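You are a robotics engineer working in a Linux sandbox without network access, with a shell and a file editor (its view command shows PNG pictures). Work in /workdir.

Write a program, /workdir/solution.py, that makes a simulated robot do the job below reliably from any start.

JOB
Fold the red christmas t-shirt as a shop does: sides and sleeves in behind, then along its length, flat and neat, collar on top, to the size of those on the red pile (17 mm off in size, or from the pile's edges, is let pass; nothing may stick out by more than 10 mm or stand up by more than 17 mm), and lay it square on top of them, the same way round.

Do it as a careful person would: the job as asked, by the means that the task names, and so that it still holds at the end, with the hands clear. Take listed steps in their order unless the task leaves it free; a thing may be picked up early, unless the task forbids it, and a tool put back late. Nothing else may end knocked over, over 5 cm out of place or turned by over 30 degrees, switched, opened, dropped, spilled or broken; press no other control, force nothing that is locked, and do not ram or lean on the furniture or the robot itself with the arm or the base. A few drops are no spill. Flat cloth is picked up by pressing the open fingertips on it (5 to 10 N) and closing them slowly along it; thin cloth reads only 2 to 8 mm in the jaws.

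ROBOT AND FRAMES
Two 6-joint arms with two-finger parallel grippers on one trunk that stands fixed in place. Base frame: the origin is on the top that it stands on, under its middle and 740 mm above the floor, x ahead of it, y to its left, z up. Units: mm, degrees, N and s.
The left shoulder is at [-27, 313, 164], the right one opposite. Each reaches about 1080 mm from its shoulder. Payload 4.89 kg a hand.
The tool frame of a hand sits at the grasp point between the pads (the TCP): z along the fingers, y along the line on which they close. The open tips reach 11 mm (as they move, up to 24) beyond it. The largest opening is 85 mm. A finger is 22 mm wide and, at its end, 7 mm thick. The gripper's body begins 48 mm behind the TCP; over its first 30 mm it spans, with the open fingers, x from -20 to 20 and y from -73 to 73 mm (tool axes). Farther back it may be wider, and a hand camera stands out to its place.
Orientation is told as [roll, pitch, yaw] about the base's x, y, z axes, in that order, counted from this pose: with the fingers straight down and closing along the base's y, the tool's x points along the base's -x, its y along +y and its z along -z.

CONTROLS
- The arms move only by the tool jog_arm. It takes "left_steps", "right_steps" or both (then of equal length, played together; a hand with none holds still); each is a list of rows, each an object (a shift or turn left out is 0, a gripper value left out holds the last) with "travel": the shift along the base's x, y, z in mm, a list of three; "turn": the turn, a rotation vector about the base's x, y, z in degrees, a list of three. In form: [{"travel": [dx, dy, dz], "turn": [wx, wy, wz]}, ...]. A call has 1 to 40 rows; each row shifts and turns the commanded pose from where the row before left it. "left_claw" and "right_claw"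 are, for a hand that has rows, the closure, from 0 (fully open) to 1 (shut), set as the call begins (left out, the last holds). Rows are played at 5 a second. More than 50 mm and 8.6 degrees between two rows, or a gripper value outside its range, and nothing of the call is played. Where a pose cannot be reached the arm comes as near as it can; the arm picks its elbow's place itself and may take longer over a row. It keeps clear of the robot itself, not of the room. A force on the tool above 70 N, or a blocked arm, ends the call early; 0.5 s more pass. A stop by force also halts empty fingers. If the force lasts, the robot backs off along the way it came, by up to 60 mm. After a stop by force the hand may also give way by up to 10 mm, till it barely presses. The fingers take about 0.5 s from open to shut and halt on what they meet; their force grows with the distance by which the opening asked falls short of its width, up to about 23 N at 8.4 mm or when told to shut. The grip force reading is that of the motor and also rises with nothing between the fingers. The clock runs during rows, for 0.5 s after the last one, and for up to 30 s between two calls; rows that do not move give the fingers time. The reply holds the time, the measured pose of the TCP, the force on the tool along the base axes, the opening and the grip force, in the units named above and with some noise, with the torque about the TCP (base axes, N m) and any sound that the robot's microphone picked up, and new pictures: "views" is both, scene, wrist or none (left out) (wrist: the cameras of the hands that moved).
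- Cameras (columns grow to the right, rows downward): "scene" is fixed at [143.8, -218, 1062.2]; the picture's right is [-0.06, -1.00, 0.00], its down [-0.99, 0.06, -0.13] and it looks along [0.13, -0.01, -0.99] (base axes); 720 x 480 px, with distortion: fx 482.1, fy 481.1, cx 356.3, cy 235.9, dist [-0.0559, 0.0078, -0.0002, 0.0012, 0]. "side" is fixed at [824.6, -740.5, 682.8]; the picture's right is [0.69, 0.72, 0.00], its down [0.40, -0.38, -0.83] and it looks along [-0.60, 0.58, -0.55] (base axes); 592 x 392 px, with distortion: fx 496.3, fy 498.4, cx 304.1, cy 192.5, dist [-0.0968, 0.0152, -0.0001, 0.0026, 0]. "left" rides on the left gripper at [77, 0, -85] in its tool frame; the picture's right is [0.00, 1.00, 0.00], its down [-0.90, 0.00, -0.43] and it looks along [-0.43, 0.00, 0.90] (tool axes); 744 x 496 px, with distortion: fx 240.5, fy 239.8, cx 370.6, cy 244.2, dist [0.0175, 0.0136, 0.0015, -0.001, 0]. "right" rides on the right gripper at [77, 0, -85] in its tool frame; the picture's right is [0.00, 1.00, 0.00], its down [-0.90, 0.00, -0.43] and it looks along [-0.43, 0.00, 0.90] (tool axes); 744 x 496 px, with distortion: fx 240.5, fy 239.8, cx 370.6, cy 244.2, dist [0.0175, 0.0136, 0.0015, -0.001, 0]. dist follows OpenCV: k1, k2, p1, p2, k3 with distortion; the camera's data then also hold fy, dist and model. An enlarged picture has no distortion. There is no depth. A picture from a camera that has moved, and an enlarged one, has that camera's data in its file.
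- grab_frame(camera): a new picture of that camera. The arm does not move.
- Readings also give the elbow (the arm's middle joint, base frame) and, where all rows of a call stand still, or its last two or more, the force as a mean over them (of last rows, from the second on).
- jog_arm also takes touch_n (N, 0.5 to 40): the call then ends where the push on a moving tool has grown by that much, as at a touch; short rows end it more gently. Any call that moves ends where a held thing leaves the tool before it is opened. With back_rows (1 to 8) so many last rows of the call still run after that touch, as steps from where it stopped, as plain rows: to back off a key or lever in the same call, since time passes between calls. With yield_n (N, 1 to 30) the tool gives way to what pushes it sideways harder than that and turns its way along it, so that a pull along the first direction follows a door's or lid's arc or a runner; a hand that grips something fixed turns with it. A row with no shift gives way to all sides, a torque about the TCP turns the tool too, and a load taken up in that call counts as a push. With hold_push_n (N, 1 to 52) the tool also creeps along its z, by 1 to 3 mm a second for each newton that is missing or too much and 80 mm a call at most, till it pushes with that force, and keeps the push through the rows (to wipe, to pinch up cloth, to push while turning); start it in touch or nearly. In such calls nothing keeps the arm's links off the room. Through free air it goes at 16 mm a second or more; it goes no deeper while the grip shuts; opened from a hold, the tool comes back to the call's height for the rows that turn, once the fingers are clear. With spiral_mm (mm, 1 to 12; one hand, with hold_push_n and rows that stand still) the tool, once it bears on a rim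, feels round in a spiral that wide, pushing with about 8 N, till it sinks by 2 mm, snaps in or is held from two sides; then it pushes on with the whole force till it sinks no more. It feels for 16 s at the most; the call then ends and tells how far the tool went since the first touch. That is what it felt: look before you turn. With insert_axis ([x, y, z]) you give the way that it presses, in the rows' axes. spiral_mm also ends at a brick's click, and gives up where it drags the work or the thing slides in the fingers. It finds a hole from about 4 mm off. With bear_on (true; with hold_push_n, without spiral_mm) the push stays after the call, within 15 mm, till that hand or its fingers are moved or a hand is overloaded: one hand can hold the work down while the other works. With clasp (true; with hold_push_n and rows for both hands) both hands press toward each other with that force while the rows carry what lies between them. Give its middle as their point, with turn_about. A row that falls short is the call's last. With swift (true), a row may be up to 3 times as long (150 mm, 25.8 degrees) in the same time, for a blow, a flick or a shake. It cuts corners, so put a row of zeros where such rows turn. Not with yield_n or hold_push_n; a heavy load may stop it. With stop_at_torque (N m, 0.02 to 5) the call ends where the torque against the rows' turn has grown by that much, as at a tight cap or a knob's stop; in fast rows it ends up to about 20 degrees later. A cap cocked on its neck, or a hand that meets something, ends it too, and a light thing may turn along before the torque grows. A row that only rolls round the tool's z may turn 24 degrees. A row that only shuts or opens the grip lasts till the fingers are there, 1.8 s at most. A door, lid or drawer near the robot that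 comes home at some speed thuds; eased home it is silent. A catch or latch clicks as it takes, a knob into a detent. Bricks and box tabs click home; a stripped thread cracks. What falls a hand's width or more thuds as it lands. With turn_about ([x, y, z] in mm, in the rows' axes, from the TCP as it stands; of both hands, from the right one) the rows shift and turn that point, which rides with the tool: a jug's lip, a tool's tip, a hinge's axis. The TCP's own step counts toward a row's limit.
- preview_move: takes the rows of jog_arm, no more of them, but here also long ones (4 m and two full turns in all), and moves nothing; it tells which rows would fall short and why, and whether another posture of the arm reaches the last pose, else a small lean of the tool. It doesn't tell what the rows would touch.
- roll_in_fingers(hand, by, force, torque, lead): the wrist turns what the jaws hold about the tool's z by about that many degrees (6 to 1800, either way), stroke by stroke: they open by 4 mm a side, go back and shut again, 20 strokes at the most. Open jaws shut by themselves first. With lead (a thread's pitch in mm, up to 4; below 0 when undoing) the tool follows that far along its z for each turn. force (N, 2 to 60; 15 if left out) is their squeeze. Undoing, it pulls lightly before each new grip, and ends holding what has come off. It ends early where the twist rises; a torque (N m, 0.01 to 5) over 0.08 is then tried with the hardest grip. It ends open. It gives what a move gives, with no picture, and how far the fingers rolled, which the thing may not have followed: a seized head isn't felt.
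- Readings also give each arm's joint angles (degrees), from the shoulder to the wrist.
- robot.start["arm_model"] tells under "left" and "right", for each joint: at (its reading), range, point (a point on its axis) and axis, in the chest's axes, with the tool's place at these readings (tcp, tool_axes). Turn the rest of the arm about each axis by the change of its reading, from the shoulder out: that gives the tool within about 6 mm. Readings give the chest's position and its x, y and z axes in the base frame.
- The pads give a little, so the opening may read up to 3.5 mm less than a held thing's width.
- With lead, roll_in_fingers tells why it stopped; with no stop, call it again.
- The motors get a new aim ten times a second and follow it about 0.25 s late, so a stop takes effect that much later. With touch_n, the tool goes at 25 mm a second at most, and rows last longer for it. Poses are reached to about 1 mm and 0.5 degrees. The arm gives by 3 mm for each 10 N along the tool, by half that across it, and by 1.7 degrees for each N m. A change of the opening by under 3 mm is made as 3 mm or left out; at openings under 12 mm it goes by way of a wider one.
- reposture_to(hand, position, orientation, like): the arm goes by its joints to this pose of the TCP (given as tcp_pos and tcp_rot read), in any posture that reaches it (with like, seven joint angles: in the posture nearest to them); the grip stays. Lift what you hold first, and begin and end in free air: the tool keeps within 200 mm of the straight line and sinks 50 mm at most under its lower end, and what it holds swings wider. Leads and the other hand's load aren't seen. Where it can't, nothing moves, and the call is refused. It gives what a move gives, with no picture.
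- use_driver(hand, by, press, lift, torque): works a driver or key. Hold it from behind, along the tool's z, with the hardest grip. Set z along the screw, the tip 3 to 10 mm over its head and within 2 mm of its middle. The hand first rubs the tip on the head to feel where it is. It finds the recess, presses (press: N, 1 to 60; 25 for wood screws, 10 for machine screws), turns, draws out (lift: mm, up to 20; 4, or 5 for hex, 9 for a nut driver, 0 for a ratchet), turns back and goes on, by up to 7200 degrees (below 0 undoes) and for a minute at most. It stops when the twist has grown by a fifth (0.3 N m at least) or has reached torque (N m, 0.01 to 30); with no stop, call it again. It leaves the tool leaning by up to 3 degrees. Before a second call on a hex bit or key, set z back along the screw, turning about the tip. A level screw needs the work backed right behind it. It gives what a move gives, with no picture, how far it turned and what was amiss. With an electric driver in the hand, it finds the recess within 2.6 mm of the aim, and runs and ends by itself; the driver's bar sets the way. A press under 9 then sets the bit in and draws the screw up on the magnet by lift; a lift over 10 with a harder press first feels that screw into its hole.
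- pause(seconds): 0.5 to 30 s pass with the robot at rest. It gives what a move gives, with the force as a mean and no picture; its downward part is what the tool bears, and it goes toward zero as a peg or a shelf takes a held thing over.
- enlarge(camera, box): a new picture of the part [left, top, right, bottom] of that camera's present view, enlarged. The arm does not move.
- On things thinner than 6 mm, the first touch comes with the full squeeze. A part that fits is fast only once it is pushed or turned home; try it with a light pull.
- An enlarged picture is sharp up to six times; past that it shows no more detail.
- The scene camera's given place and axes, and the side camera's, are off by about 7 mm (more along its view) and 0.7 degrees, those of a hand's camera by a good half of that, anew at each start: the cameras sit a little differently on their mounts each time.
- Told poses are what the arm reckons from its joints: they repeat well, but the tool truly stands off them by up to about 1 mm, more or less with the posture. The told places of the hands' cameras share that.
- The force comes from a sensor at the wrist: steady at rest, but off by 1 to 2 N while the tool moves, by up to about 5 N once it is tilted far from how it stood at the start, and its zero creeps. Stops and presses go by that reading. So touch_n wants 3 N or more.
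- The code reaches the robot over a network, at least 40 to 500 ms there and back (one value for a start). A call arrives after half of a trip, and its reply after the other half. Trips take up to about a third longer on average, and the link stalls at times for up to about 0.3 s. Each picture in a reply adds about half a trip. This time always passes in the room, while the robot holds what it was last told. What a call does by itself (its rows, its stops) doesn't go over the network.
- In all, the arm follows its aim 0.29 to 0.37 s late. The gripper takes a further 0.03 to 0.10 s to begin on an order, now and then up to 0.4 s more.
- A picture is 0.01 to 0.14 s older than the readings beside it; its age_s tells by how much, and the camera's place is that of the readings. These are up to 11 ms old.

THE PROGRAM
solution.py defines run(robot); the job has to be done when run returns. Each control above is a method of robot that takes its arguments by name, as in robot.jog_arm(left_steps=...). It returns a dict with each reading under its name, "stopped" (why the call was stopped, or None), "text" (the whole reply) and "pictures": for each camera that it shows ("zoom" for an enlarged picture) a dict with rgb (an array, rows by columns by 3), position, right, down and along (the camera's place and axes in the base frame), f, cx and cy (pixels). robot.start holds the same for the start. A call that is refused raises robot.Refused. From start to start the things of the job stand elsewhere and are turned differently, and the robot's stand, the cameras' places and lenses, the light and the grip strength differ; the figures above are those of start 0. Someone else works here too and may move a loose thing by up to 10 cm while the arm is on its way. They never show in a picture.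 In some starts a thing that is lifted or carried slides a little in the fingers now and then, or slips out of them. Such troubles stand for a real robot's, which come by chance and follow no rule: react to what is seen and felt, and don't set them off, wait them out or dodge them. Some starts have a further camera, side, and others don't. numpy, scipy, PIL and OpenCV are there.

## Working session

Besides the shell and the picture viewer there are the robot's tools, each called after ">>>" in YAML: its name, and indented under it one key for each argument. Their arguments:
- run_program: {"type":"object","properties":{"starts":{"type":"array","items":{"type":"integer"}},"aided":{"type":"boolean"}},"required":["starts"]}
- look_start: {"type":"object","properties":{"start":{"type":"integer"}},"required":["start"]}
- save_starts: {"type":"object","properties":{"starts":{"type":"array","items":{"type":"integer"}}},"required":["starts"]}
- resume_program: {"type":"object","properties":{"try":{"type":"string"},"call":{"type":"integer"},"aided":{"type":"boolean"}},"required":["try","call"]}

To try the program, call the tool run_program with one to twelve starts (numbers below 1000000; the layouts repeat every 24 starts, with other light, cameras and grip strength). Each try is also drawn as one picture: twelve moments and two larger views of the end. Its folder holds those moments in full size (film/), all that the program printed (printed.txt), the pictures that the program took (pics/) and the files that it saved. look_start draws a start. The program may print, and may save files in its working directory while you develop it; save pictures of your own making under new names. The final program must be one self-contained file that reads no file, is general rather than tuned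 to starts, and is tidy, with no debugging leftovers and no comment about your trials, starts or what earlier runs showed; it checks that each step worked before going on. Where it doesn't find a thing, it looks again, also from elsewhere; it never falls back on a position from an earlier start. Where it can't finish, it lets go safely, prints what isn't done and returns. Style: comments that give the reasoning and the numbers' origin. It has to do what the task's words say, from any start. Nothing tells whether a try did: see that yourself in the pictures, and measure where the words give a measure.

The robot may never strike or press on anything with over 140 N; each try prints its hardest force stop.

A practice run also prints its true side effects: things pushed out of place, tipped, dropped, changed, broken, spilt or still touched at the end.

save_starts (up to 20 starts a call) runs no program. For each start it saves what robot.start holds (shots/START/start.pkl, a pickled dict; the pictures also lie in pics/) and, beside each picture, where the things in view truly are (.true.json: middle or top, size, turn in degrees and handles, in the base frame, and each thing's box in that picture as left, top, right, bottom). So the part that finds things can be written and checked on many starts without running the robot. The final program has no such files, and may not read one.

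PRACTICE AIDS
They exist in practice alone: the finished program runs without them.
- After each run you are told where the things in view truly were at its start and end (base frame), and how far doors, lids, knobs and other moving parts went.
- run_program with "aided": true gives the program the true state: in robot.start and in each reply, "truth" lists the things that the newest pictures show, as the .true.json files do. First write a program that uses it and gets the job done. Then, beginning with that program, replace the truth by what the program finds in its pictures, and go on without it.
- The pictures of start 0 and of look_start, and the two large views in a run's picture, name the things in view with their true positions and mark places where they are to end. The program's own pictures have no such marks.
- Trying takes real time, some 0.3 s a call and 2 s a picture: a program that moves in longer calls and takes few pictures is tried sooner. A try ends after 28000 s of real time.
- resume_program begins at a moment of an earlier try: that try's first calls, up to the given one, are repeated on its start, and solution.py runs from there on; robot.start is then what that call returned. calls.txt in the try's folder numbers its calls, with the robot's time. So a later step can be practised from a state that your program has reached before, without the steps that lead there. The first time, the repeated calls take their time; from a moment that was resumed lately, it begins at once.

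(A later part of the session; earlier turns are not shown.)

```bash
cd /workdir; cat src/a_head.py src/b_arm.py src/c_move.py src/dev.py
```

```text
import numpy as np
import cv2
from scipy import ndimage, optimize, spatial
from scipy.spatial.transform import Rotation

HANDS = ("left", "right")
UP = np.array([0.0, 0.0, 1.0])


class Trouble(Exception):
    """A step did not work; the caller looks again and decides anew."""


def unit(v):
    v = np.asarray(v, float)
    return v / (np.linalg.norm(v, axis=-1, keepdims=True) + 1e-9)


def heading(degrees):
    return np.stack([np.cos(np.radians(degrees)), np.sin(np.radians(degrees))], -1)


def angle(v):
    return np.degrees(np.arctan2(v[..., 1], v[..., 0]))


def wrap(degrees):
    return (degrees + 180) % 360 - 180


def across(v):
    """v turned a quarter turn anticlockwise."""
    return np.stack([-v[..., 1], v[..., 0]], -1)


def length(v):
    return np.linalg.norm(v, axis=-1)


# ---------------------------------------------------------------------------
# The arms' shape. A hand's pose is six numbers: the place of the shut
# fingertips, the yaw, and the lean (degrees towards x and y) of the wrist.
# ---------------------------------------------------------------------------

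TIP = 24.0                      # shut fingertips beyond the TCP (data sheet)
BASES = np.array([[60.0, 420.0, 0.0], [60.0, -420.0, 0.0]])
# Link lengths as robot.start["arm_model"] gives them.
SHOULDER_Z, UPPER_ARM, FOREARM, WRIST_OFFSET, WRIST_LINK, TOOL_LINK = 164, 425, 392.2, 133.3, 100, 242
MARGIN = 12.0                   # free room asked round every link


def tool_axes(pose):
    yaw, lean = np.radians(pose[..., 3]), np.radians(pose[..., 4:6])
    tilt = length(lean)[..., None] + 1e-9
    k = np.concatenate([across(lean), 0 * tilt], -1) / tilt

    def tilted(x, y):
        v = np.stack([x, y, 0 * x], -1)
        along = (k * v).sum(-1, keepdims=True)
        return v * np.cos(tilt) + np.cross(k, v) * np.sin(tilt) + k * along * (1 - np.cos(tilt))

    x, y = tilted(-np.cos(yaw), -np.sin(yaw)), tilted(-np.sin(yaw), np.cos(yaw))
    return x, y, np.cross(x, y)


def tcp_frame(pose):
    """The TCP's place, and its turn counted from the fingers-down pose."""
    x, y, z = tool_axes(pose)
    return pose[..., :3] - TIP * z, Rotation.from_matrix(np.stack([-x, y, -z], -1))


# Each link is a row of balls: (name, radius, count). The radii are those at
# which preview_move begins to report that the arm would meet the robot.
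LINKS = [("shoulder", 90, 2), ("upper", 70, 8), ("elbow", 55, 3), ("forearm", 48, 9),
         ("wrist1", 44, 4), ("wrist2", 44, 3), ("wrist3", 44, 3), ("body", 38, 2),
         ("knuckles", 15, 5), ("finger", 11, 3), ("finger", 11, 3), ("camera", 15, 2)]
BALL_LINK = np.array([name for name, _, n in LINKS for _ in range(n)])
BALL_RADIUS = np.array([float(r) for _, r, n in LINKS for _ in range(n)])
# The robot's fixed parts: both bases, and the foot, bracket and pole between them.
STAND = [((60, 420, 20), (60, 420, 175), 100, 3), ((60, -420, 20), (60, -420, 175), 100, 3),
         ((0, 0, 10), (0, 0, 50), 55, 2), ((-80, 0, 78), (25, 0, 78), 28, 4),
         ((-8, 0, 80), (-200, 0, 790), 38, 18)]
STAND_BALLS = np.concatenate([np.linspace(a, b, n) for a, b, _, n in STAND])
STAND_RADIUS = np.array([float(r) for _, _, r, n in STAND for _ in range(n)])


def arm_shape(hand, pose, gap):
    """The arm's balls, and how far (about mm) its joints are from their ends."""
    x, y, z = tool_axes(pose)
    side = (-1, 1)[hand]
    tcp = pose[..., :3] - TIP * z
    wrist3 = tcp - TOOL_LINK * z
    out = (wrist3 - BASES[hand])[..., :2]
    swing = angle(out) - side * np.degrees(np.arcsin(np.minimum(WRIST_OFFSET / length(out), 1)))
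    ahead = np.concatenate([heading(swing), 0 * swing[..., None]], -1)
    inward = side * np.cross(UP, ahead)
    link = unit(side * np.cross(z, inward))
    wrist2 = wrist3 - WRIST_LINK * link
    shoulder = BASES[hand] + SHOULDER_Z * UP + 0 * tcp
    far, high = ((wrist2 - shoulder) * ahead).sum(-1), (wrist2 - shoulder)[..., 2]
    reach = np.hypot(far, high)
    rise = np.arctan2(high, far) + np.arccos(np.clip(
        (UPPER_ARM ** 2 + reach ** 2 - FOREARM ** 2) / (2 * UPPER_ARM * reach), -1, 1))
    elbow = shoulder + UPPER_ARM * (np.cos(rise)[..., None] * ahead + np.sin(rise)[..., None] * UP)
    wrist1 = wrist2 - WRIST_OFFSET * inward
    roll = np.degrees(np.arctan2(-(y * link).sum(-1), -(x * link).sum(-1)))
    roll = pose[..., 3] - swing + wrap(roll - pose[..., 3] + swing)
    knuckle, finger, end = (42 + 18 * gap / 85) * y, (gap / 2 + 6) * y, (12 - 12 * gap / 85) * z
    ends = [(shoulder + 70 * inward, shoulder + 142 * inward),
            (shoulder + 138 * inward, elbow + 138 * inward),
            (elbow + 150 * inward, elbow + 7 * inward), (elbow + 7 * inward, wrist1 + 7 * inward),
            (wrist1 - 10 * inward, wrist2), (wrist2 - 20 * link, wrist3 - 30 * link),
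            (wrist3 - 15 * z, tcp - 165 * z), (tcp - 130 * z, tcp - 95 * z),
            (tcp - 63 * z - knuckle, tcp - 63 * z + knuckle),
            (tcp - 35 * z + finger, tcp + end + finger), (tcp - 35 * z - finger, tcp + end - finger),
            (tcp + 80 * x - 92 * z, tcp + 50 * x - 110 * z)]
    balls = np.concatenate([np.linspace(a, b, n, axis=-2) for (a, b), (_, _, n) in zip(ends, LINKS)], -2)
    # A nearly straight elbow is slow, and the last joint ends at 175 degrees.
    slack = np.stack([810 - reach, reach - 130, 2 * (172 - np.abs(roll)), 2 * (165 - np.abs(swing))], -1)
    return balls, slack


def least_distances():
    """For each ball of the arms, how near each ball of the robot may come."""
    n = len(BALL_RADIUS)
    least = np.tile(BALL_RADIUS, 2)[:, None] + np.r_[BALL_RADIUS, BALL_RADIUS, STAND_RADIUS]
    root = np.isin(BALL_LINK, ("shoulder", "upper"))
    hand = ~root & ~np.isin(BALL_LINK, ("elbow", "forearm", "wrist1"))
    tested = np.zeros(least.shape, bool)
    tested[:n, n:2 * n] = True
    for k in (0, n):
        tested[k:k + n, k:k + n] = np.outer(hand, root)
        tested[k:k + n, 2 * n:] = ~root[:, None]
    least[:n, n:2 * n] += 10        # two arms that move together lag unequally
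    return np.where(tested, least, -1e3)


LEAST = least_distances()
IS_FINGER = np.tile(BALL_LINK == "finger", 2)


def crowding(poses, gaps, walls):
    """For pairs of poses [n, 2, 6]: a penalty for links that come nearer than
    MARGIN to anything, its slope by each pose, and each pair's least room."""
    nudged = poses[None] + 0.1 * np.r_[np.zeros((1, 6)), np.eye(6)][:, None, None]
    shapes = [arm_shape(h, nudged[:, :, h], gaps[h]) for h in (0, 1)]
    balls = np.concatenate([s[0][0] for s in shapes], 1)
    count, n = balls.shape[:2]
    others = np.concatenate([balls, np.broadcast_to(STAND_BALLS, (count,) + STAND_BALLS.shape)], 1)
    square = ((balls ** 2).sum(-1)[:, :, None] + (others ** 2).sum(-1)[:, None]
              - 2 * balls @ others.transpose(0, 2, 1))
    s, i, j = np.nonzero(square < np.maximum(LEAST + MARGIN, 0) ** 2 - 1e-3)
    apart = balls[s, i] - others[s, j]
    depth = LEAST[i, j] + MARGIN - length(apart)
    push = np.zeros(others.shape)
    np.add.at(push, (s, i), -2 * depth[:, None] * unit(apart))
    np.add.at(push, (s, j), 2 * depth[:, None] * unit(apart))
    push, penalty, worst = push[:, :n], (depth ** 2).sum(), np.zeros(count)
    np.maximum.at(worst, s, depth)
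    radius = np.tile(BALL_RADIUS, 2)
    for normal, offset in walls + [(-UP, 0.0)]:
        depth = np.maximum(balls @ normal + radius + MARGIN - offset, 0)
        if normal[2]:
            depth[:, IS_FINGER] = 0
        push += 2 * depth[..., None] * normal
        penalty, worst = penalty + (depth ** 2).sum(), np.maximum(worst, depth.max(1))
    slope = np.zeros(poses.shape)
    for h, (moved, slack) in enumerate(shapes):
        depth = np.maximum(MARGIN - slack[0], 0)
        penalty, worst = penalty + (depth ** 2).sum(), np.maximum(worst, depth.max(1))
        slope[:, h] = 10 * (np.einsum("ksbx,sbx->sk", moved[1:] - moved[0], push[:, h * n // 2:(h + 1) * n // 2])
                            - np.einsum("ksb,sb->sk", slack[1:] - slack[0], 2 * depth))
    return penalty, slope, MARGIN - worst


# How far a waypoint may give to make room, at the same cost each: mm in x, y,
# z, then degrees of yaw, of lean across and of lean along the closing line.
PINCHING = (0, 0, 0, 5, 12, 4)
HOLDING = (0, 0, 0, 5, 15, 15)
ALOFT = (0, 0, 0, 12, 30, 30)
VIEWING = (25, 25, 15, 15, 5, 5)
PASSING = (100, 100, 30, 60, 30, 30)
IDLE = (150, 150, 80, 90, 30, 30)


def at(place, z, yaw, lean=(0, 0), give=HOLDING):
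    """A waypoint: a pose, followed by how far it may give."""
    return np.r_[place[0], place[1], z, yaw, lean, give].astype(float)


def make_room(way, gaps, walls):
    """Bend waypoints [n, 2, 12] as little as needed for the whole way to be
    free. Gives the poses, the cost of the bending and the least room."""
    wish, count = way[..., :6], len(way)
    basis = np.einsum("nhk,kl->nhkl", way[..., 6:], np.eye(6))
    basis[..., 4, 4:] = way[..., 10:11] * heading(wish[..., 3])
    basis[..., 5, 4:] = way[..., 11:12] * heading(wish[..., 3] + 90)
    step = np.diff(wish, axis=0)
    travel = length(step[..., :3]) + 2 * length(step[..., 3:])
    along = np.concatenate([[0]] + [k + np.arange(1, m + 1) / m for k, m in
                                    enumerate(np.ceil(travel.max(1) / 70 + 0.1))])
    blend = np.maximum(1 - np.abs(along[:, None] - np.arange(count)), 0)
    # A change of 10 degrees in 100 mm costs as much as one unit of give.
    stiff = np.r_[0, 0, 0, 0.3, 1, 1] / (travel[..., None] + 10)

    def bent(x):
        return np.einsum("nhk,nhkl->nhl", x.reshape(count, 2, 6), basis)

    def cost(x):
        bend = bent(x)
        penalty, slope, _ = crowding(np.einsum("sn,nhk->shk", blend, wish + bend), gaps, walls)
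        slope = np.einsum("sn,shk->nhk", blend, slope) / 4
        change = np.diff(bend, axis=0)
        slope[1:] += 2 * stiff * change
        slope[:-1] -= 2 * stiff * change
        return (x @ x + penalty / 4 + (stiff * change ** 2).sum(),
                2 * x + np.einsum("nhl,nhkl->nhk", slope, basis).ravel())

    best = optimize.minimize(cost, np.zeros(count * 12), jac=True, method="L-BFGS-B",
                             options={"maxiter": 90, "ftol": 1e-4})
    poses = wish + bent(best.x)
    room = crowding(np.einsum("sn,nhk->shk", blend, poses), gaps, walls)[2]
    if not way[0, :, 6:].any():     # from a tight place, any way that is no tighter will do
        room = room - min(room[0] - 1, 0)
    return poses, best.fun, room.min()


# ---------------------------------------------------------------------------
# Moving the arms
# ---------------------------------------------------------------------------

OPEN = 85.0                     # the largest opening
CLEAR = 90.0                    # fingertips this high pass over any heap of one shirt


def parked(hand, yaw=0.0):
    """Out of the way: ahead of the arm's own base and above all cloth."""
    return at((390, BASES[hand, 1]), 260, yaw, give=IDLE)


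class Arms:
    """Both arms, with the poses and openings that were last asked of them."""

    def __init__(self, robot):
        self.robot, self.reply = robot, robot.start
        self.poses, self.gaps, self.holding, self.walls = np.zeros((2, 6)), [OPEN, OPEN], [], []
        self.read_back()

    def reading(self, hand, name):
        return np.asarray(self.reply[HANDS[hand] + "_" + name], float)

    def read_back(self):
        """Take the measured poses for the commanded ones."""
        for hand in (0, 1):
            turn = Rotation.from_euler("xyz", self.reading(hand, "tcp_rot"), degrees=True)
            back = turn.apply(UP)
            lean = unit(back[:2]) * np.degrees(np.arccos(min(back[2], 1)))
            yaw = (Rotation.from_rotvec([*across(lean), 0], degrees=True).inv() * turn).as_rotvec(degrees=True)[2]
            yaw = self.poses[hand, 3] + wrap(yaw - self.poses[hand, 3])
            self.poses[hand] = np.r_[self.reading(hand, "tcp_pos") - TIP * back, yaw, lean]

    def here(self, hand, shift=(0, 0, 0), give=HOLDING):
        return np.r_[self.poses[hand] + np.r_[shift, 0, 0, 0], give]

    def plan(self, tracks):
        """A free way from here through {hand: waypoints}; a hand without a
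        track steps aside if it is empty and in the way."""
        count = len(next(iter(tracks.values())))
        way = []
        for hand in (0, 1):
            aside = HOLDING if hand in self.holding or self.poses[hand, 2] < CLEAR - 5 else (150, 150, 0, 90, 30, 30)
            way.append([self.here(hand, give=np.zeros(6))]
                       + list(tracks.get(hand, [self.here(hand, give=aside)] * count)))
        return make_room(np.stack(way, 1), self.gaps, self.walls)

    def jog(self, rows, gaps=(), **options):
        for hand in dict(gaps):
            self.gaps[hand] = gaps[hand]
        for hand in rows:
            options[HANDS[hand] + "_steps"] = rows[hand]
            options[HANDS[hand] + "_claw"] = 1 - self.gaps[hand] / OPEN
        self.reply = self.robot.jog_arm(**options)
        trace_reply(self)  # DEV

    def play(self, poses, step=45, gaps=(), **options):
        """Go through pairs of poses, by at most `step` mm a row."""
        rows, frames = [[], []], [tcp_frame(p) for p in self.poses]
        for start, end in zip([self.poses] + list(poses), poses):
            change = end - start
            turn = np.abs(change[:, 3]) + length(change[:, 4:])
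            count = int(np.ceil(max((length(change[:, :3]) + 0.45 * turn).max() / step, turn.max() / 8)))
            for k in range(1, count + 1):
                for hand in (0, 1):
                    place, rot = tcp_frame(start[hand] + change[hand] * k / count)
                    rows[hand].append({"travel": (place - frames[hand][0]).tolist(),
                                       "turn": (rot * frames[hand][1].inv()).as_rotvec(degrees=True).tolist()})
                    frames[hand] = place, rot
        for hand in (0, 1):
            rows[hand] += [{}] * options.get("rest", not rows[hand])
        options.pop("rest", None)
        self.poses = poses[-1].copy()
        for k in range(0, len(rows[0]), 40):
            self.jog({hand: rows[hand][k:k + 40] for hand in (0, 1)}, gaps, **options)
            if self.reply["stopped"] or "out of reach" in self.reply["text"]:
                self.read_back()
                if "touch_n" in options and self.reply["stopped"]:
                    return
                raise Trouble("a move ended early: %s" % (self.reply["stopped"] or "out of reach"))

    def move(self, tracks, **options):
        poses, _, room = self.plan(tracks)
        if room < 0:
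            raise Trouble("there is no free way")
        self.play(poses[1:], **options)

    def shift(self, shifts, **options):
        """Short straight moves: {hand: [dx, dy, dz]}."""
        self.move({hand: [self.here(hand, shift)] for hand, shift in shifts.items()}, **options)

    def travel(self, goals, **options):
        """Empty hands go up, over and to {hand: waypoint}; where that way is
        barred, they go by their parking places."""
        rise = {h: self.here(h, (0, 0, max(0, CLEAR - self.poses[h, 2])), ALOFT) for h in goals}
        tries = []
        for detour in (0, 1, 2):
            tracks = {}
            for h, goal in goals.items():
                via = [np.r_[rise[h][:6] + (goal - rise[h])[:6] * t, PASSING] for t in (1 / 3, 2 / 3)]
                for point in via:
                    point[2], point[8] = max(point[2], CLEAR + 20) + 120 * (detour == 1), 0
                    if detour == 2:
                        point[:3] = parked(h)[:3]
                tracks[h] = [rise[h], *via, goal]
            poses, cost, room = self.plan(tracks)
            if room >= 0:
                tries.append((cost, detour, poses))
                if cost < 15:
                    break
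        if not tries:
            raise Trouble("there is no free way")
        self.play(min(tries)[2][1:], **options)

    def choose(self, tracks, gap, hands=None):
        """Share out one or two tracks among the hands. The jaws close the same
        way at yaws half a turn apart, so those are tried too. Gives
        (cost, {hand: poses}, hands) of the least strained choice, or None."""
        best = None
        for order in hands or ([(0, 1), (1, 0)] if len(tracks) == 2 else [(0,), (1,)]):
            turned = []
            for hand, track in zip(order, tracks):
                track = np.array(track)
                options = [track + np.eye(12)[3] * 180 * k for k in range(-3, 4)]
                turned.append([t for t in options if arm_shape(hand, t[:, :6], gap)[1][:, 2].min() > -20])
            for picks in ([(a, b) for a in turned[0] for b in turned[1]] if len(order) == 2 else zip(turned[0])):
                way = [np.tile(self.here(h) if h in self.holding else parked(h), (len(picks[0]), 1)) for h in (0, 1)]
                for hand, track in zip(order, picks):
                    way[hand] = track
                poses, cost, room = make_room(np.stack(way, 1), [gap, gap], self.walls)
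                cost += sum(abs(poses[0, h, 3] - self.poses[h, 3]) for h in order) / 200
                if room >= 4 and (best is None or cost < best[0]):
                    best = cost, poses, order
        return best

    def pinch(self, choice, gap, surface=0.0):
        """Press the open fingertips on the cloth at the choice's first poses, and shut them."""
        _, poses, hands = choice
        goals = {h: np.r_[poses[0, h, :2], CLEAR, poses[0, h, 3:], ALOFT] for h in hands}
        for other in {0, 1} - set(hands) - set(self.holding):
            goals[other] = np.r_[poses[0, other], IDLE]
        self.travel(goals, gaps={h: gap for h in hands})

        def down_to(z):
            target = self.poses.copy()
            for h in hands:
                # A leaning fingertip (22 mm wide) touches with its corner, and
                # open fingers are shorter than shut ones by about gap^2 / 900.
                lean = np.radians(poses[0, h, 4:])
                sideways = abs(lean @ heading(poses[0, h, 3]))
                lengthways = abs(lean @ heading(poses[0, h, 3] + 90))
                target[h] = poses[0, h]
                target[h, 2] = z + surface + 11 * sideways + (gap / 2 + 5) * lengthways - gap ** 2 / 900
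            return target

        self.play([down_to(30), down_to(8), down_to(1)])
        for _ in range(3):
            # The arm gives 0.3 mm a newton; 5 to 10 N are wanted.
            missing = {h: 6.5 - self.reading(h, "wrist_force")[2] for h in hands}
            if max(missing.values()) < 3.5:
                break
            target = self.poses.copy()
            for h in hands:
                target[h, 2] -= 0.3 * missing[h]
            self.play([target])
        target = self.poses.copy()
        target[list(hands), 2] += gap ** 2 / 900
        self.play([target], gaps={h: 0.0 for h in hands}, rest=1)
        self.holding += list(hands)

    def release(self, hands, gap=25.0):
        self.play([self.poses], gaps={h: gap for h in hands})
        self.holding = [h for h in self.holding if h not in hands]

import os, time, traceback, pickle
START=int(os.getcwd().split('start')[-1]) if 'start' in os.getcwd() else 0
LAY=START%24; VAR=START//24
def log(*a):
    with open('log.txt','a') as f: print(*[np.round(x,1).tolist() if isinstance(x,(np.ndarray,float)) else x for x in a],file=f)
def trace_reply(s):
    l=s.reply; I=lambda v:str([int(round(x)) for x in v]).replace(' ','')
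    names=[f.name for f in traceback.extract_stack()[-6:-2] if f.name not in ('play','move','jog','run','job','shift')]
    log('  ','/'.join(names[-2:]),l['time_s'],*[f"| {I(s.poses[k])} F{I(l[h+'_wrist_force'])} {l[h+'_finger_gap']}/{l[h+'_grip_force']:.0f}" for k,h in enumerate(HANDS)],'top',l['truth'][0].get('top_z') if l.get('truth') else '')
    ex=[x for x in l['text'].split('\n') if not x.startswith(('left_','right_','chest','time_s','left joints','right joints','stops so','picture'))]
    if ex: log('    !',str(ex)[:260])
    if l.get('truth'):
        t=l['truth'][0]; log('    T',t.get('own_corners'),t.get('neck'),t.get('lies_open'),t.get('top_z'))
```

```bash
cd /workdir; cat src/d_see.py; cat e10.py
```

```text
# ---------------------------------------------------------------------------
# Seeing. Pictures are redrawn as maps of a level plane, in base coordinates.
# ---------------------------------------------------------------------------

CELL = 1.5                      # mm; about a hand camera's pixel from 360 mm
MAP = np.stack(np.meshgrid(np.arange(-150, 720, CELL), np.arange(-680, 680, CELL), indexing="ij"), -1)
SPACING = 4.0                   # mm between the points of an outline


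class Frame:
    """A place and a direction on the table: w counts along it, u to its right."""

    def __init__(self, origin, axis):
        self.origin, self.axis = np.array(origin, float), unit(axis)
        self.right = -across(self.axis)

    def __call__(self, u, w):
        return self.origin + np.multiply.outer(u, self.right) + np.multiply.outer(w, self.axis)

    def local(self, points):
        return (points - self.origin) @ np.stack([self.right, self.axis], -1)


class Box(Frame):
    """The smallest rectangle round some points, its axis nearest to `hint`."""

    def __init__(self, points, hint):
        turn = cv2.minAreaRect(points.astype(np.float32))[2]
        axes = heading(turn + 90.0 * np.arange(4))
        super().__init__((0, 0), axes[np.argmax(axes @ hint)])
        inside = self.local(points)
        self.origin = self(*(inside.min(0) + inside.max(0)) / 2)
        self.size = np.ptp(inside, axis=0)

    def corners(self, margin=0.0):
        return self(*(np.array([[-1, -1], [1, -1], [1, 1], [-1, 1]]) * (self.size / 2 + margin)).T)

    def distance(self, points):
        """How far points lie outside the rectangle (below 0 inside)."""
        out = np.abs(self.local(points)) - self.size / 2
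        return length(np.maximum(out, 0)) + np.minimum(out.max(-1), 0)


def cells(points):
    """Points as OpenCV wants them on a map."""
    return np.round((points - MAP[0, 0]) / CELL)[..., ::-1].astype(np.int32)


def filled(polygon):
    return cv2.fillPoly(np.zeros(MAP.shape[:2], np.uint8), [cells(polygon)], 1) > 0


def resampled(loop):
    """A closed line as evenly spaced points, anticlockwise."""
    if (across(loop) * np.roll(loop, -1, 0)).sum() < 0:
        loop = loop[::-1]
    loop = np.r_[loop, loop[:1]]
    arc = np.r_[0, np.cumsum(length(np.diff(loop, axis=0)))]
    steps = np.arange(0, arc[-1] - SPACING / 2, SPACING)
    return np.stack([np.interp(steps, arc, loop[:, k]) for k in (0, 1)], -1)


def outward(loop, reach=2):
    return -across(unit(np.roll(loop, -reach, 0) - np.roll(loop, reach, 0)))


def outlines(mask, least_area):
    """The outlines of a mask's patches, largest first."""
    found = cv2.findContours(mask.astype(np.uint8), cv2.RETR_EXTERNAL, cv2.CHAIN_APPROX_NONE)[0]
    loops = []
    for contour in sorted(found, key=cv2.contourArea, reverse=True):
        if cv2.contourArea(contour) * CELL ** 2 >= least_area:
            loop = MAP[contour[:, 0, 1], contour[:, 0, 0]]
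            loop = resampled(ndimage.gaussian_filter1d(loop, 1.0, axis=0, mode="wrap"))
            loops.append(loop + outward(loop) * CELL / 2)   # the contour runs through the last cells inside
    return loops


def redness(rgb):
    """About 0.7 on the cloth and near 0 on the table, in light and shade alike."""
    return (rgb[..., 0] - rgb[..., 1:].max(-1)) / (rgb[..., 0] + 8)


RED = 0.3                       # the redness of an even mix of cloth and table


class View:
    """A picture with its camera; `mount` corrects the camera's told place
    (mm) and axes (degrees), and `balls` are the robot's links at the time."""

    def __init__(self, picture, mount=np.zeros(6), balls=STAND_BALLS, radii=STAND_RADIUS):
        self.picture, self.balls, self.radii = picture, balls, radii
        axes = np.stack([picture[k] for k in ("right", "down", "along")], -1)
        self.place = picture["position"] + axes @ mount[:3]
        self.axes = axes @ Rotation.from_rotvec(mount[3:], degrees=True).as_matrix()
        self.maps = {}

    def pixels(self, points, z):
        p = self.picture
        ray = ((points - self.place[:2]) @ self.axes[:2] + (z - self.place[2]) * self.axes[2]).astype(np.float32)
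        x, y = (ray[..., k] / np.maximum(ray[..., 2], 1) for k in (0, 1))
        k1, k2, p1, p2, k3 = p.get("dist", np.zeros(5))
        r2 = np.minimum(x * x + y * y, 5)
        scale = 1 + r2 * (k1 + r2 * (k2 + r2 * k3))
        return (p["f"] * (x * scale + 2 * p1 * x * y + p2 * (r2 + 2 * x * x)) + p["cx"],
                p.get("fy", p["f"]) * (y * scale + p1 * (r2 + 2 * y * y) + 2 * p2 * x * y) + p["cy"])

    def map(self, z):
        """The colours of the plane at height z; black outside the picture."""
        if z not in self.maps:
            columns, rows = (np.float32(v) for v in self.pixels(MAP, z))
            rgb = cv2.remap(np.float32(self.picture["rgb"]), columns, rows, cv2.INTER_LINEAR)
            self.maps[z] = cv2.GaussianBlur(rgb, (0, 0), 0.8)
        return self.maps[z]

    def red(self, z):
        return ndimage.binary_opening(redness(self.map(z)) > RED)

    def shows(self, points, z):
        """Whether points are in the picture and not behind the robot."""
        columns, rows = self.pixels(points, z)
        height, width = self.picture["rgb"].shape[:2]
        rays = np.c_[points, np.full(len(points), z)] - self.place
        balls = self.balls - self.place
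        depth = unit(rays) @ balls.T
        hidden = ((depth > self.radii + 40) & (depth < length(rays)[:, None])
                  & (length(balls) ** 2 - depth ** 2 < self.radii ** 2)).any(1)
        return ~hidden & (columns > 5) & (columns < width - 5) & (rows > 5) & (rows < height - 5)

    def onto(self, points, z, new_z):
        """Where points of the map at height z lie if they truly are at new_z."""
        return self.place[:2] + (points - self.place[:2]) * (new_z - self.place[2]) / (z - self.place[2])

    def trees(self, z):
        """The middles of the printed trees: green patches on a white disc."""
        rgb = self.map(z)
        green = (rgb[..., 1] - rgb[..., 0]) / (rgb[..., 1] + 8) > 0.13
        green &= rgb[..., 1] > rgb[..., 2]
        labels, count = ndimage.label(ndimage.binary_closing(ndimage.binary_opening(green), iterations=5))
        areas = np.bincount(labels.ravel()) * CELL ** 2
        return [MAP[labels == k].mean(0) for k in range(1, count + 1) if 500 < areas[k] < 5000]


# ---------------------------------------------------------------------------
# The shirt and the pile
# ---------------------------------------------------------------------------

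# Half of the shirt as it lies flat, measured in pictures: u from its middle
# line, w from its hem.
HEM_CORNER, ARMPIT, CUFF_CORNER = np.array([165.0, 0]), np.array([163.0, 255]), np.array([200.0, 242])
SLEEVE_TIP, SHOULDER, NECK = np.array([247.0, 325]), np.array([130.0, 385]), np.array([52.0, 420])
HALF = np.array([HEM_CORNER, ARMPIT, CUFF_CORNER, SLEEVE_TIP, SHOULDER, NECK, (28, 409), (0, 406)])
PATTERN = resampled(np.r_[HALF, HALF[-2::-1] * (-1, 1)])
PRINT_RADIUS, PRINT_W = 67.0, 265.0
FOLDED = np.array([189.0, 229.0])   # only to know the pile by; its size is then measured


def find_pile(view, z):
    """Among the printed trees, the one that a red rectangle surrounds best:
    (score from 0 to 1, the tree's place, the rectangle), or None."""
    u, w = (g.ravel() for g in np.meshgrid(np.arange(-125, 126, 6.0), np.arange(-145, 146, 6.0)))
    tree_w = -45.0                  # the tree lies this far from the pile's middle, away from the collar
    out = np.maximum(np.abs(u) - FOLDED[0] / 2, np.abs(w) - FOLDED[1] / 2)
    disc = np.hypot(u, w - tree_w) - PRINT_RADIUS
    inside, outside = (out < -6) & (disc > 6) & (w < 90), (out > 8) | (disc < -8)
    red, best = view.red(z), None
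    for tree in view.trees(z):
        for turn in range(0, 360, 4):
            frame = Frame(tree - tree_w * heading(turn), heading(turn))
            column, row = np.clip(cells(frame(u, w)), 0, np.array(red.shape[::-1]) - 1).T
            score = red[row, column][inside].mean() - red[row, column][outside].mean()
            if best is None or score > best[0]:
                best = score, tree, frame
    if best is None:
        return None
    return best[0], best[1], Box(best[2](*(FOLDED / 2 * [[-1, -1], [1, -1], [1, 1], [-1, 1]]).T), best[2].axis)


def fit_pattern(outline, seen):
    """Lay the flat pattern on an outline so that as much of it as possible
    agrees. Gives its frame and, for each of its points, how far off it is."""
    tree, normals, pattern_normals = spatial.cKDTree(outline), outward(outline), outward(PATTERN)

    def compare(frame):
        points = frame(*PATTERN.T)
        turned = frame(*pattern_normals.T) - frame.origin
        off, nearest = tree.query(points)
        agrees = seen[nearest] & ((turned * normals[nearest]).sum(1) > 0.7)
        return points, nearest, np.where(agrees, off, 99)

    def settle(frame):
        for tolerance in (20, 14, 10, 7, 7):
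            points, nearest, off = compare(frame)
            weight, normal, middle = np.exp(-(off / tolerance) ** 2 / 2), normals[nearest], points.mean(0)
            rows = np.c_[normal, (across(points - middle) * normal).sum(1) / 200]
            error = ((outline[nearest] - points) * normal).sum(1)
            step = np.linalg.solve((rows.T * weight) @ rows + 0.5 * np.eye(3), (rows.T * weight) @ error)
            frame = Frame(frame.origin + step[:2] + across(frame.origin - middle) * step[2] / 200,
                          frame.axis + across(frame.axis) * step[2] / 200)
        off = compare(frame)[2]
        stray = depth_in(PATTERN, frame.local(outline)) < -25
        return np.exp(-(off / 7) ** 2 / 2).sum() - 0.3 * stray.sum(), frame, off

    # Start wherever 160 mm of the outline look like the pattern round a corner.
    window, count = np.arange(-20, 21), len(outline)
    pieces = (outline @ (1, 1j))[(np.arange(count)[:, None] + window) % count]
    middles = pieces.mean(1)
    pieces = pieces - middles[:, None]
    fits = []
    for corner in [c * (side, 1) for c in (HEM_CORNER, SLEEVE_TIP, NECK) for side in (-1, 1)]:
        piece = (PATTERN @ (1, 1j))[(np.argmin(length(PATTERN - corner)) + window) % len(PATTERN)]
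        match = pieces @ np.conj(piece - piece.mean())
        misfit = (np.abs(pieces) ** 2).sum(1) - 2 * np.abs(match)
        dips = np.flatnonzero(misfit == ndimage.minimum_filter1d(misfit, 15, mode="wrap"))
        for k in dips[np.argsort(misfit[dips])][:4]:
            turn = match[k] / abs(match[k])
            origin = middles[k] - turn * piece.mean()
            fits.append(settle(Frame((origin.real, origin.imag), (-turn.imag, turn.real))))
    return max(fits, key=lambda fit: fit[0])[1:]


def depth_in(loop, points):
    """How far points lie inside an outline (below 0 outside)."""
    distance, nearest = spatial.cKDTree(loop).query(points)
    return distance * np.sign(((loop[nearest] - points) * outward(loop)[nearest]).sum(-1))


def proj(p,X):
    X=np.asarray(X,float)-p['position']
    z=X@p['along']; z=np.where(z<1,1,z); x=X@p['right']/z; y=X@p['down']/z
    k1,k2,p1,p2,k3=p.get('dist',np.zeros(5)); r2=np.minimum(x*x+y*y,6); d=1+k1*r2+k2*r2*r2+k3*r2**3
    xd=x*d+2*p1*x*y+p2*(r2+2*x*x); yd=y*d+p1*(r2+2*y*y)+2*p2*x*y
    return np.stack([p['f']*xd+p['cx'],p.get('fy',p['f'])*yd+p['cy']],-1)
S=1.5; X1,Y1=700,700
GX,GY=np.meshgrid(np.arange(X1,-200,-S),np.arange(Y1,-700,-S),indexing='ij')
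def ortho(p,z=0):
    uv=proj(p,np.stack([GX,GY,np.full_like(GX,z)],-1)).astype(np.float32)
    return cv2.remap(p['rgb'],uv[...,0],uv[...,1],cv2.INTER_LINEAR)
def redmask(im):
    f=cv2.GaussianBlur(im.astype(np.float32),(0,0),1); r,g,b=f[...,0],f[...,1],f[...,2]
    return (r-np.maximum(g,b))/(r+8)>.3
PILES={0:(128,219,116),1:(194,184,114),6:(308,364,91),7:(218,152,65),8:(145,-207,-95),13:(176,-175,-72),16:(267,-276,-99),20:(264,-224,-70),19:(297,217,88),14:(251,-272,-74),23:(264,-119,-109)}
PC=np.array(PILES.get(LAY,(0,0,0))[:2],float); CP=heading(PILES.get(LAY,(0,0,0))[2]+90.)
def blob(p,near,z=3,name=None,cut=True,half=200):
    im=ortho(p,z); m=ndimage.binary_fill_holes(ndimage.binary_opening(redmask(im)))
    if cut:
        pts=np.array([[*(PC+CP*a*125+across(CP)*b*107),zz] for a in(-1,1) for b in (-1,1) for zz in (0,44)]); c=p['position']
        g=c+(pts-c)*((z-c[2])/(pts[:,2]-c[2]))[:,None]; k=np.zeros(m.shape,np.uint8)
        cv2.fillConvexPoly(k,cv2.convexHull(np.stack([(Y1-g[:,1])/S,(X1-g[:,0])/S],-1).astype(np.int32)),1); m&=k==0; m=ndimage.binary_opening(m,iterations=4)
    lab,n=ndimage.label(m); d=np.hypot(GX-near[0],GY-near[1]); d[~m]=1e9; m=lab==lab.flat[d.argmin()]
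    c=max(cv2.findContours(m.astype(np.uint8),0,1)[0],key=len)[:,0]
    C=np.stack([X1-c[:,1]*S,Y1-c[:,0]*S],-1)
    if name:
        cx,cy=((c.min(0)+c.max(0))/2).astype(int)+250; im=np.pad(im,((250,250),(250,250),(0,0)))
        cv2.imwrite(name+'.png',im[cy-half:cy+half,cx-half:cx+half,::-1])
    return C
def rect(C,hint):
    (c,sz,a)=cv2.minAreaRect(C.astype(np.float32)); e=max((heading(a+k*90.) for k in range(4)),key=lambda v:v@hint); n=across(e)
    return np.array(c),e,np.array((np.ptp(C@e),np.ptp(C@n)))
def zoom(A,c,half=220,name=None,cam='side'):
    p=A.robot.start['pictures'].get(cam)
    if p is None: return
    X=np.array([*c,20])[:3]-p['position']; z=X@p['along']
    u=p['cx']+p['f']*(X@p['right'])/z; v=p['cy']+p['f']*(X@p['down'])/z; d=half*p['f']/z; H,W=p['rgb'].shape[:2]
    try:
        q=A.robot.enlarge(camera=cam,box=[int(max(0,u-d)),int(max(0,v-d*.67)),int(min(W,u+d)),int(min(H,v+d*.67))])
        if name: cv2.imwrite(name+'.png',q['pictures']['zoom']['rgb'][:,:,::-1])
    except Exception as e: log('zoom',str(e)[:100])
def look(A,c,z=330,hand=None):
    if hand is None: hand=int(c[1]<0)
    G={hand:at((min(c[0]+z*.35,WALL-130),c[1]),z,0,(15,0),VIEWING)}
    if 1-hand not in A.holding: G[1-hand]=parked(1-hand,np.clip(A.poses[1-hand,3],-100,100))
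    A.travel(G,gaps={hand:OPEN},rest=1); A.read_back()
    return A.robot.grab_frame(camera=HANDS[hand])['pictures'][HANDS[hand]]
def T(A): return np.array(A.reply['truth'][0]['own_corners'])[:,:2]
def top(A): return A.reply['truth'][0]['top_z']
FAMA=LAY in (0,1,2,3,4,6,7,12,19,21); SG=-1 if FAMA else 1
WALL={16:655,20:665,8:640,13:545}.get(LAY,2000 if FAMA else 560)
EDGE=450 if FAMA else WALL
def must(c):
    if c is None: raise Trouble('no choice')
    log('choice',float(c[0]),c[2]); return c
def follow(A,c,a=1,b=None,**k):
    P=c[1][a:b].copy()
    for h in {0,1}-set(c[2]): P[:,h]=c[1][a:b,h]
    A.play(P,**k)
def tips(A):
    t=A.robot.start['truth'][0]
    c=np.array(t['centre'][:2]); n=np.array(t['neck'][:2])
    a=np.arctan2(*(n-c)[::-1])-np.arctan2(113,21)
    M=np.array([[np.cos(a),-np.sin(a)],[np.sin(a),np.cos(a)]])
    return c+M@(np.array([300,14])-[227,110]),np.degrees(a)
def stretch(A,most,rise=0):
    d=unit(A.poses[0,:2]-A.poses[1,:2]); k=(most-length(A.poses[0,:2]-A.poses[1,:2]))/2
    A.shift({0:(*(d*k),0),1:(*(-d*k),0)},step=8,touch_n=3)
    A.read_back(); s=length(A.poses[0,:2]-A.poses[1,:2]); log('span',float(s)); return s
def unfold(A):
    p2,ya=tips(A); b=max(SG*(PC+CP*i*120+across(CP)*j*100)[1] for i in (-1,1) for j in (-1,1)); log('b',float(b))
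    c=must(A.choose([[at(p2,0,ya+90,give=PINCHING),at(p2,120,ya+90,give=ALOFT)]],45,[(1,)])); A.pinch(c,45,2)
    y0=SG*(b+100) if not FAMA else -120; x0=min(380,EDGE-110); yw=90 if A.poses[1,3]>0 else -90
    A.move({1:[A.here(1,(0,0,130),ALOFT)]+[at((x0,y0+dy),z,yw,give=ALOFT) for dy,z in ((0,540),(0,490),(-50,430),(-150,340),(-250,300))]})
    p=look(A,(x0-40,y0+40),280,0); C=blob(p,(x0,y0-50),name='a0'); C=C[C[:,1]>y0-120]
    k=C[C[:,1].argmax()]; log('tail',k,T(A)); d=unit(C[length(C-k)<50].mean(0)-k)
    c=must(A.choose([[at(k+d*12,0,angle(d)+90,give=PINCHING)]],40,[(0,)])); A.pinch(c,40)
    yc=SG*(b+215); ys=[np.round(A.poses[h,3]/180-.5)*180+90 for h in (0,1)]; xs=min(EDGE-100,400)
    A.move({h:[A.here(h,(0,0,100*(1-h)),ALOFT),at((xs,yc+(210,-210)[h]),380,ys[h],give=ALOFT)] for h in (0,1)})
    s=stretch(A,520)/2-6; xh=min(EDGE-50,430)
    A.move({h:[at((xh+dx,yc+(1,-1)[h]*(s-k)),z,ys[h],give=ALOFT) for dx,z,k in ((min(50,WALL-60-xh),360,0),(min(40,WALL-60-xh),310,0),(-90,220,0),(-190,100,0),(-235,30,35))] for h in (0,1)})
    A.release([0,1])
    return b
def hem_lay(A,b,along_u,drag):
    C=T(A); e=unit(C[1]-C[0]); n=across(e); n*=np.sign(n@(C[2:].mean(0)-C[0]))
    op=30; g=[C[0]+e*10+n*7,C[1]-e*10+n*7] if along_u else [C[0]+e*12+n*10,C[1]-e*12+n*10]
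    yaw=angle(e)+90*along_u
    H=np.array([300 if FAMA else min(320,WALL-230),SG*(b+35)]); xe=min(370,WALL-200); a=unit(np.array([xe,H[1]+SG*450])-H)
    rot=wrap(angle(-a)-angle(n)); log('rot',float(rot)); M=lambda v,t:v*np.cos(np.radians(t))+across(v)*np.sin(np.radians(t))
    mid=(g[0]+g[1])/2; top_=H+a*(410+drag); tr=[]
    for k in (0,1):
        o=unit(g[k]-mid); f=M(o,rot)*143
        tr.append([at(g[k],0,yaw,give=PINCHING),at(mid+n*60+o*135,150,yaw,give=ALOFT),at((mid+n*100+top_)/2+M(o,rot/2)*135,450,yaw+rot/2,give=ALOFT),at(top_+f*.94,440,yaw+rot,give=ALOFT),at(H+f,8,yaw+rot)])
    c=must(A.choose(tr,op)); A.pinch(c,op); follow(A,c,1,4)
    s=stretch(A,330)/2-3; zoom(A,(*top_,250),330,'b0')
    tr={}
    for h in (0,1):
        f=unit(A.poses[h,:2]-A.poses[1-h,:2])*s; y=A.poses[h,3]
        tr[h]=[at(H+a*d+f,z,c[1][-1,h,3],give=ALOFT if z>50 else HOLDING) for d,z in ((410+drag,395),(310+drag*.5,340),(170,190),(50,50),(0,8))]
    A.move(tr,step=35); A.release([0,1]); log('laid',top(A),T(A))
    return H
def side_fold(A,near,sleeve_at,wipe,xc=None):
    C=T(A); H=C[:2].mean(0); e=unit(C[1]-C[0]); a=across(e); a*=np.sign(a[1]*SG); n=across(a); n*=np.sign(n[0])*(-1 if near else 1)
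    hem=C[:2][(C[:2]@n).argmax()]; tip=C[2:][(C[2:]@n).argmax()]; op=30; hw=length(C[1]-C[0])/2
    u,v=((236,101),(213,136))[sleeve_at]; sl=tip+n*(u-247)-a*(v-95)
    if sl[0]>EDGE-25: k=sl[0]-EDGE+25; sl=sl-n*k; u-=k
    g=[hem-n*10+a*9,sl]; U=[hw-10-op/2,u-op/2]; V=[411,v]; yaw=angle(n)+90
    H1,a1,n1=H+n*(op/2+4),a,n
    if xc: a1=np.array([0.,SG]); n1=np.array([-1.,0]); H1=np.array([xc,H[1]])
    y1=yaw+wrap(angle(n1)-angle(n)); uf=92; tr=[]
    for k in (0,1):
        L=U[k]-uf; pt=lambda u:H1+n1*u+a1*(420-V[k]); hz=min(.8*L,75)
        tr.append([at(g[k],0,yaw,give=PINCHING),at(g[k],18,yaw),at(pt(U[k]),18,y1),at(pt(uf+.5*L),10+.7*hz,y1),at(pt(uf-.1*L),10+hz,y1),at(pt(uf-.7*L),10+.5*hz,y1),at(pt(uf-L),9,y1)])
    c=must(A.choose(tr,op)); A.pinch(c,op); follow(A,c,step=25); A.release([0,1],30)
    if wipe: A.shift({h:(*(-n1*35),-2) for h in (0,1)},step=12)
def job(A):
    A.walls=[(np.array([1.,0,0]),WALL),(np.array([0,SG,0.]),690.)]+[(np.array([-1.,0,0]),240.)]*FAMA
    along_u,sleeve_at,wipe,drag,pick=VARS[START]
    b=unfold(A); blob(look(A,(320,SG*(b+215))),(330,SG*(b+215)),name='a1')
    H=hem_lay(A,b,along_u,drag); mid=H+[0,SG*210]
    blob(look(A,mid,380),mid,name='b1')
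    side_fold(A,True,sleeve_at,wipe,255 if FAMA else None); blob(look(A,mid),mid,name='c0'); log('fold1',top(A))
    side_fold(A,False,sleeve_at,wipe); B=blob(look(A,mid-[40,0],280),mid,name='c1'); zoom(A,mid,250,'c2')
    c,e,sz=rect(B,np.array([0,-SG])); log('strip',c,e,sz,top(A)); n=across(e); op=34
    hem=c+e*sz[0]/2; D=110; e1=np.array([0.,-SG]); hem1=np.array([290,hem[1]-SG*D]); F=hem1-e1*(sz[0]-224); L=sz[0]-224-12-op/2; tr=[]; yaw=angle(e)+90; y1=yaw+wrap(angle(e1)-angle(e))
    for sg in (-1,1):
        o=across(e1)*sg*70
        tr.append([at(hem-e*12+n*sg*70,0,yaw,give=PINCHING),at(hem-e*20+n*sg*70,60,yaw),at(F+e1*(L-8)+o,60,y1),at(F+e1*L*.4+o,105,y1),at(F-e1*L*.3+o,105,y1),at(F-e1*L*.8+o,60,y1),at(F-e1*(L+2)+o,20,y1)])
    ch=must(A.choose(tr,op)); A.pinch(ch,op,2); follow(A,ch,step=30); A.release([0,1],30)
    if wipe: A.shift({h:(*(-e1*30),-2) for h in (0,1)},step=12)
    mid=F-e1*112; B=blob(look(A,mid,230),mid,z=8,name='d0',half=130); zoom(A,mid,180,'d1')
    c,e,sz=rect(B,e1); log('packet',c,e,sz,top(A)); n=across(e); rot=wrap(angle(CP)-angle(e)); M=lambda v,t:v*np.cos(np.radians(t))+across(v)*np.sin(np.radians(t))
    op=44; tr=[]; Lp=sz[0]-14-op/2+8 if pick else sz[0]-16
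    for sg in (-1,1):
        o=n*sg*(68 if pick else sz[1]/2-16); g=c+e*(sz[0]/2-(14 if pick else 16)); yaw=angle(e)+90*pick; o1=o if pick else n*sg*(sz[1]/2-16-op/2+4)
        t=[at(g+o,0,yaw,give=PINCHING),at(g-e*20+o1,70,yaw),at(c+o1,200,yaw,give=ALOFT),at(c+o1,290,yaw,give=ALOFT),at((c+PC+CP*140)/2+M(o1,rot/2),290,yaw+rot/2,give=ALOFT)]
        t+=[at(PC+CP*(114-d)+M(o1,rot),44+z,yaw+rot,give=ALOFT if z>80 else HOLDING) for d,z in ((-25,Lp+25),(-25,Lp-12),(50,Lp-55),(Lp*.75,Lp*.33),(Lp,8))]
        tr.append(t)
    ch=must(A.choose(tr,op)); A.pinch(ch,op,4); follow(A,ch,1,6,step=35,rest=2); zoom(A,(*(PC+CP*130),170),230,'e0'); follow(A,ch,6,step=25); A.release([0,1],30)
    B=blob(look(A,PC+[20,0],260),PC,z=50,name='e1',cut=False,half=130); zoom(A,PC,170,'e2'); log('final',*rect(B,CP),PC,top(A))
VARS={16:(1,0,1,60,1),40:(1,1,1,60,0),64:(0,0,0,60,1),88:(1,1,0,100,0),20:(1,0,0,60,1),8:(0,1,1,60,0),13:(1,0,1,40,1),0:(1,0,1,60,1),24:(1,1,0,60,0),6:(1,0,1,100,1),30:(0,1,1,100,0),19:(1,1,1,60,1)}
def run(robot):
    t0=time.time()
    try: job(Arms(robot))
    except Exception as e: log(traceback.format_exc()[-700:]); print('EXC',str(e)[:150])
    log('real',time.time()-t0)
```

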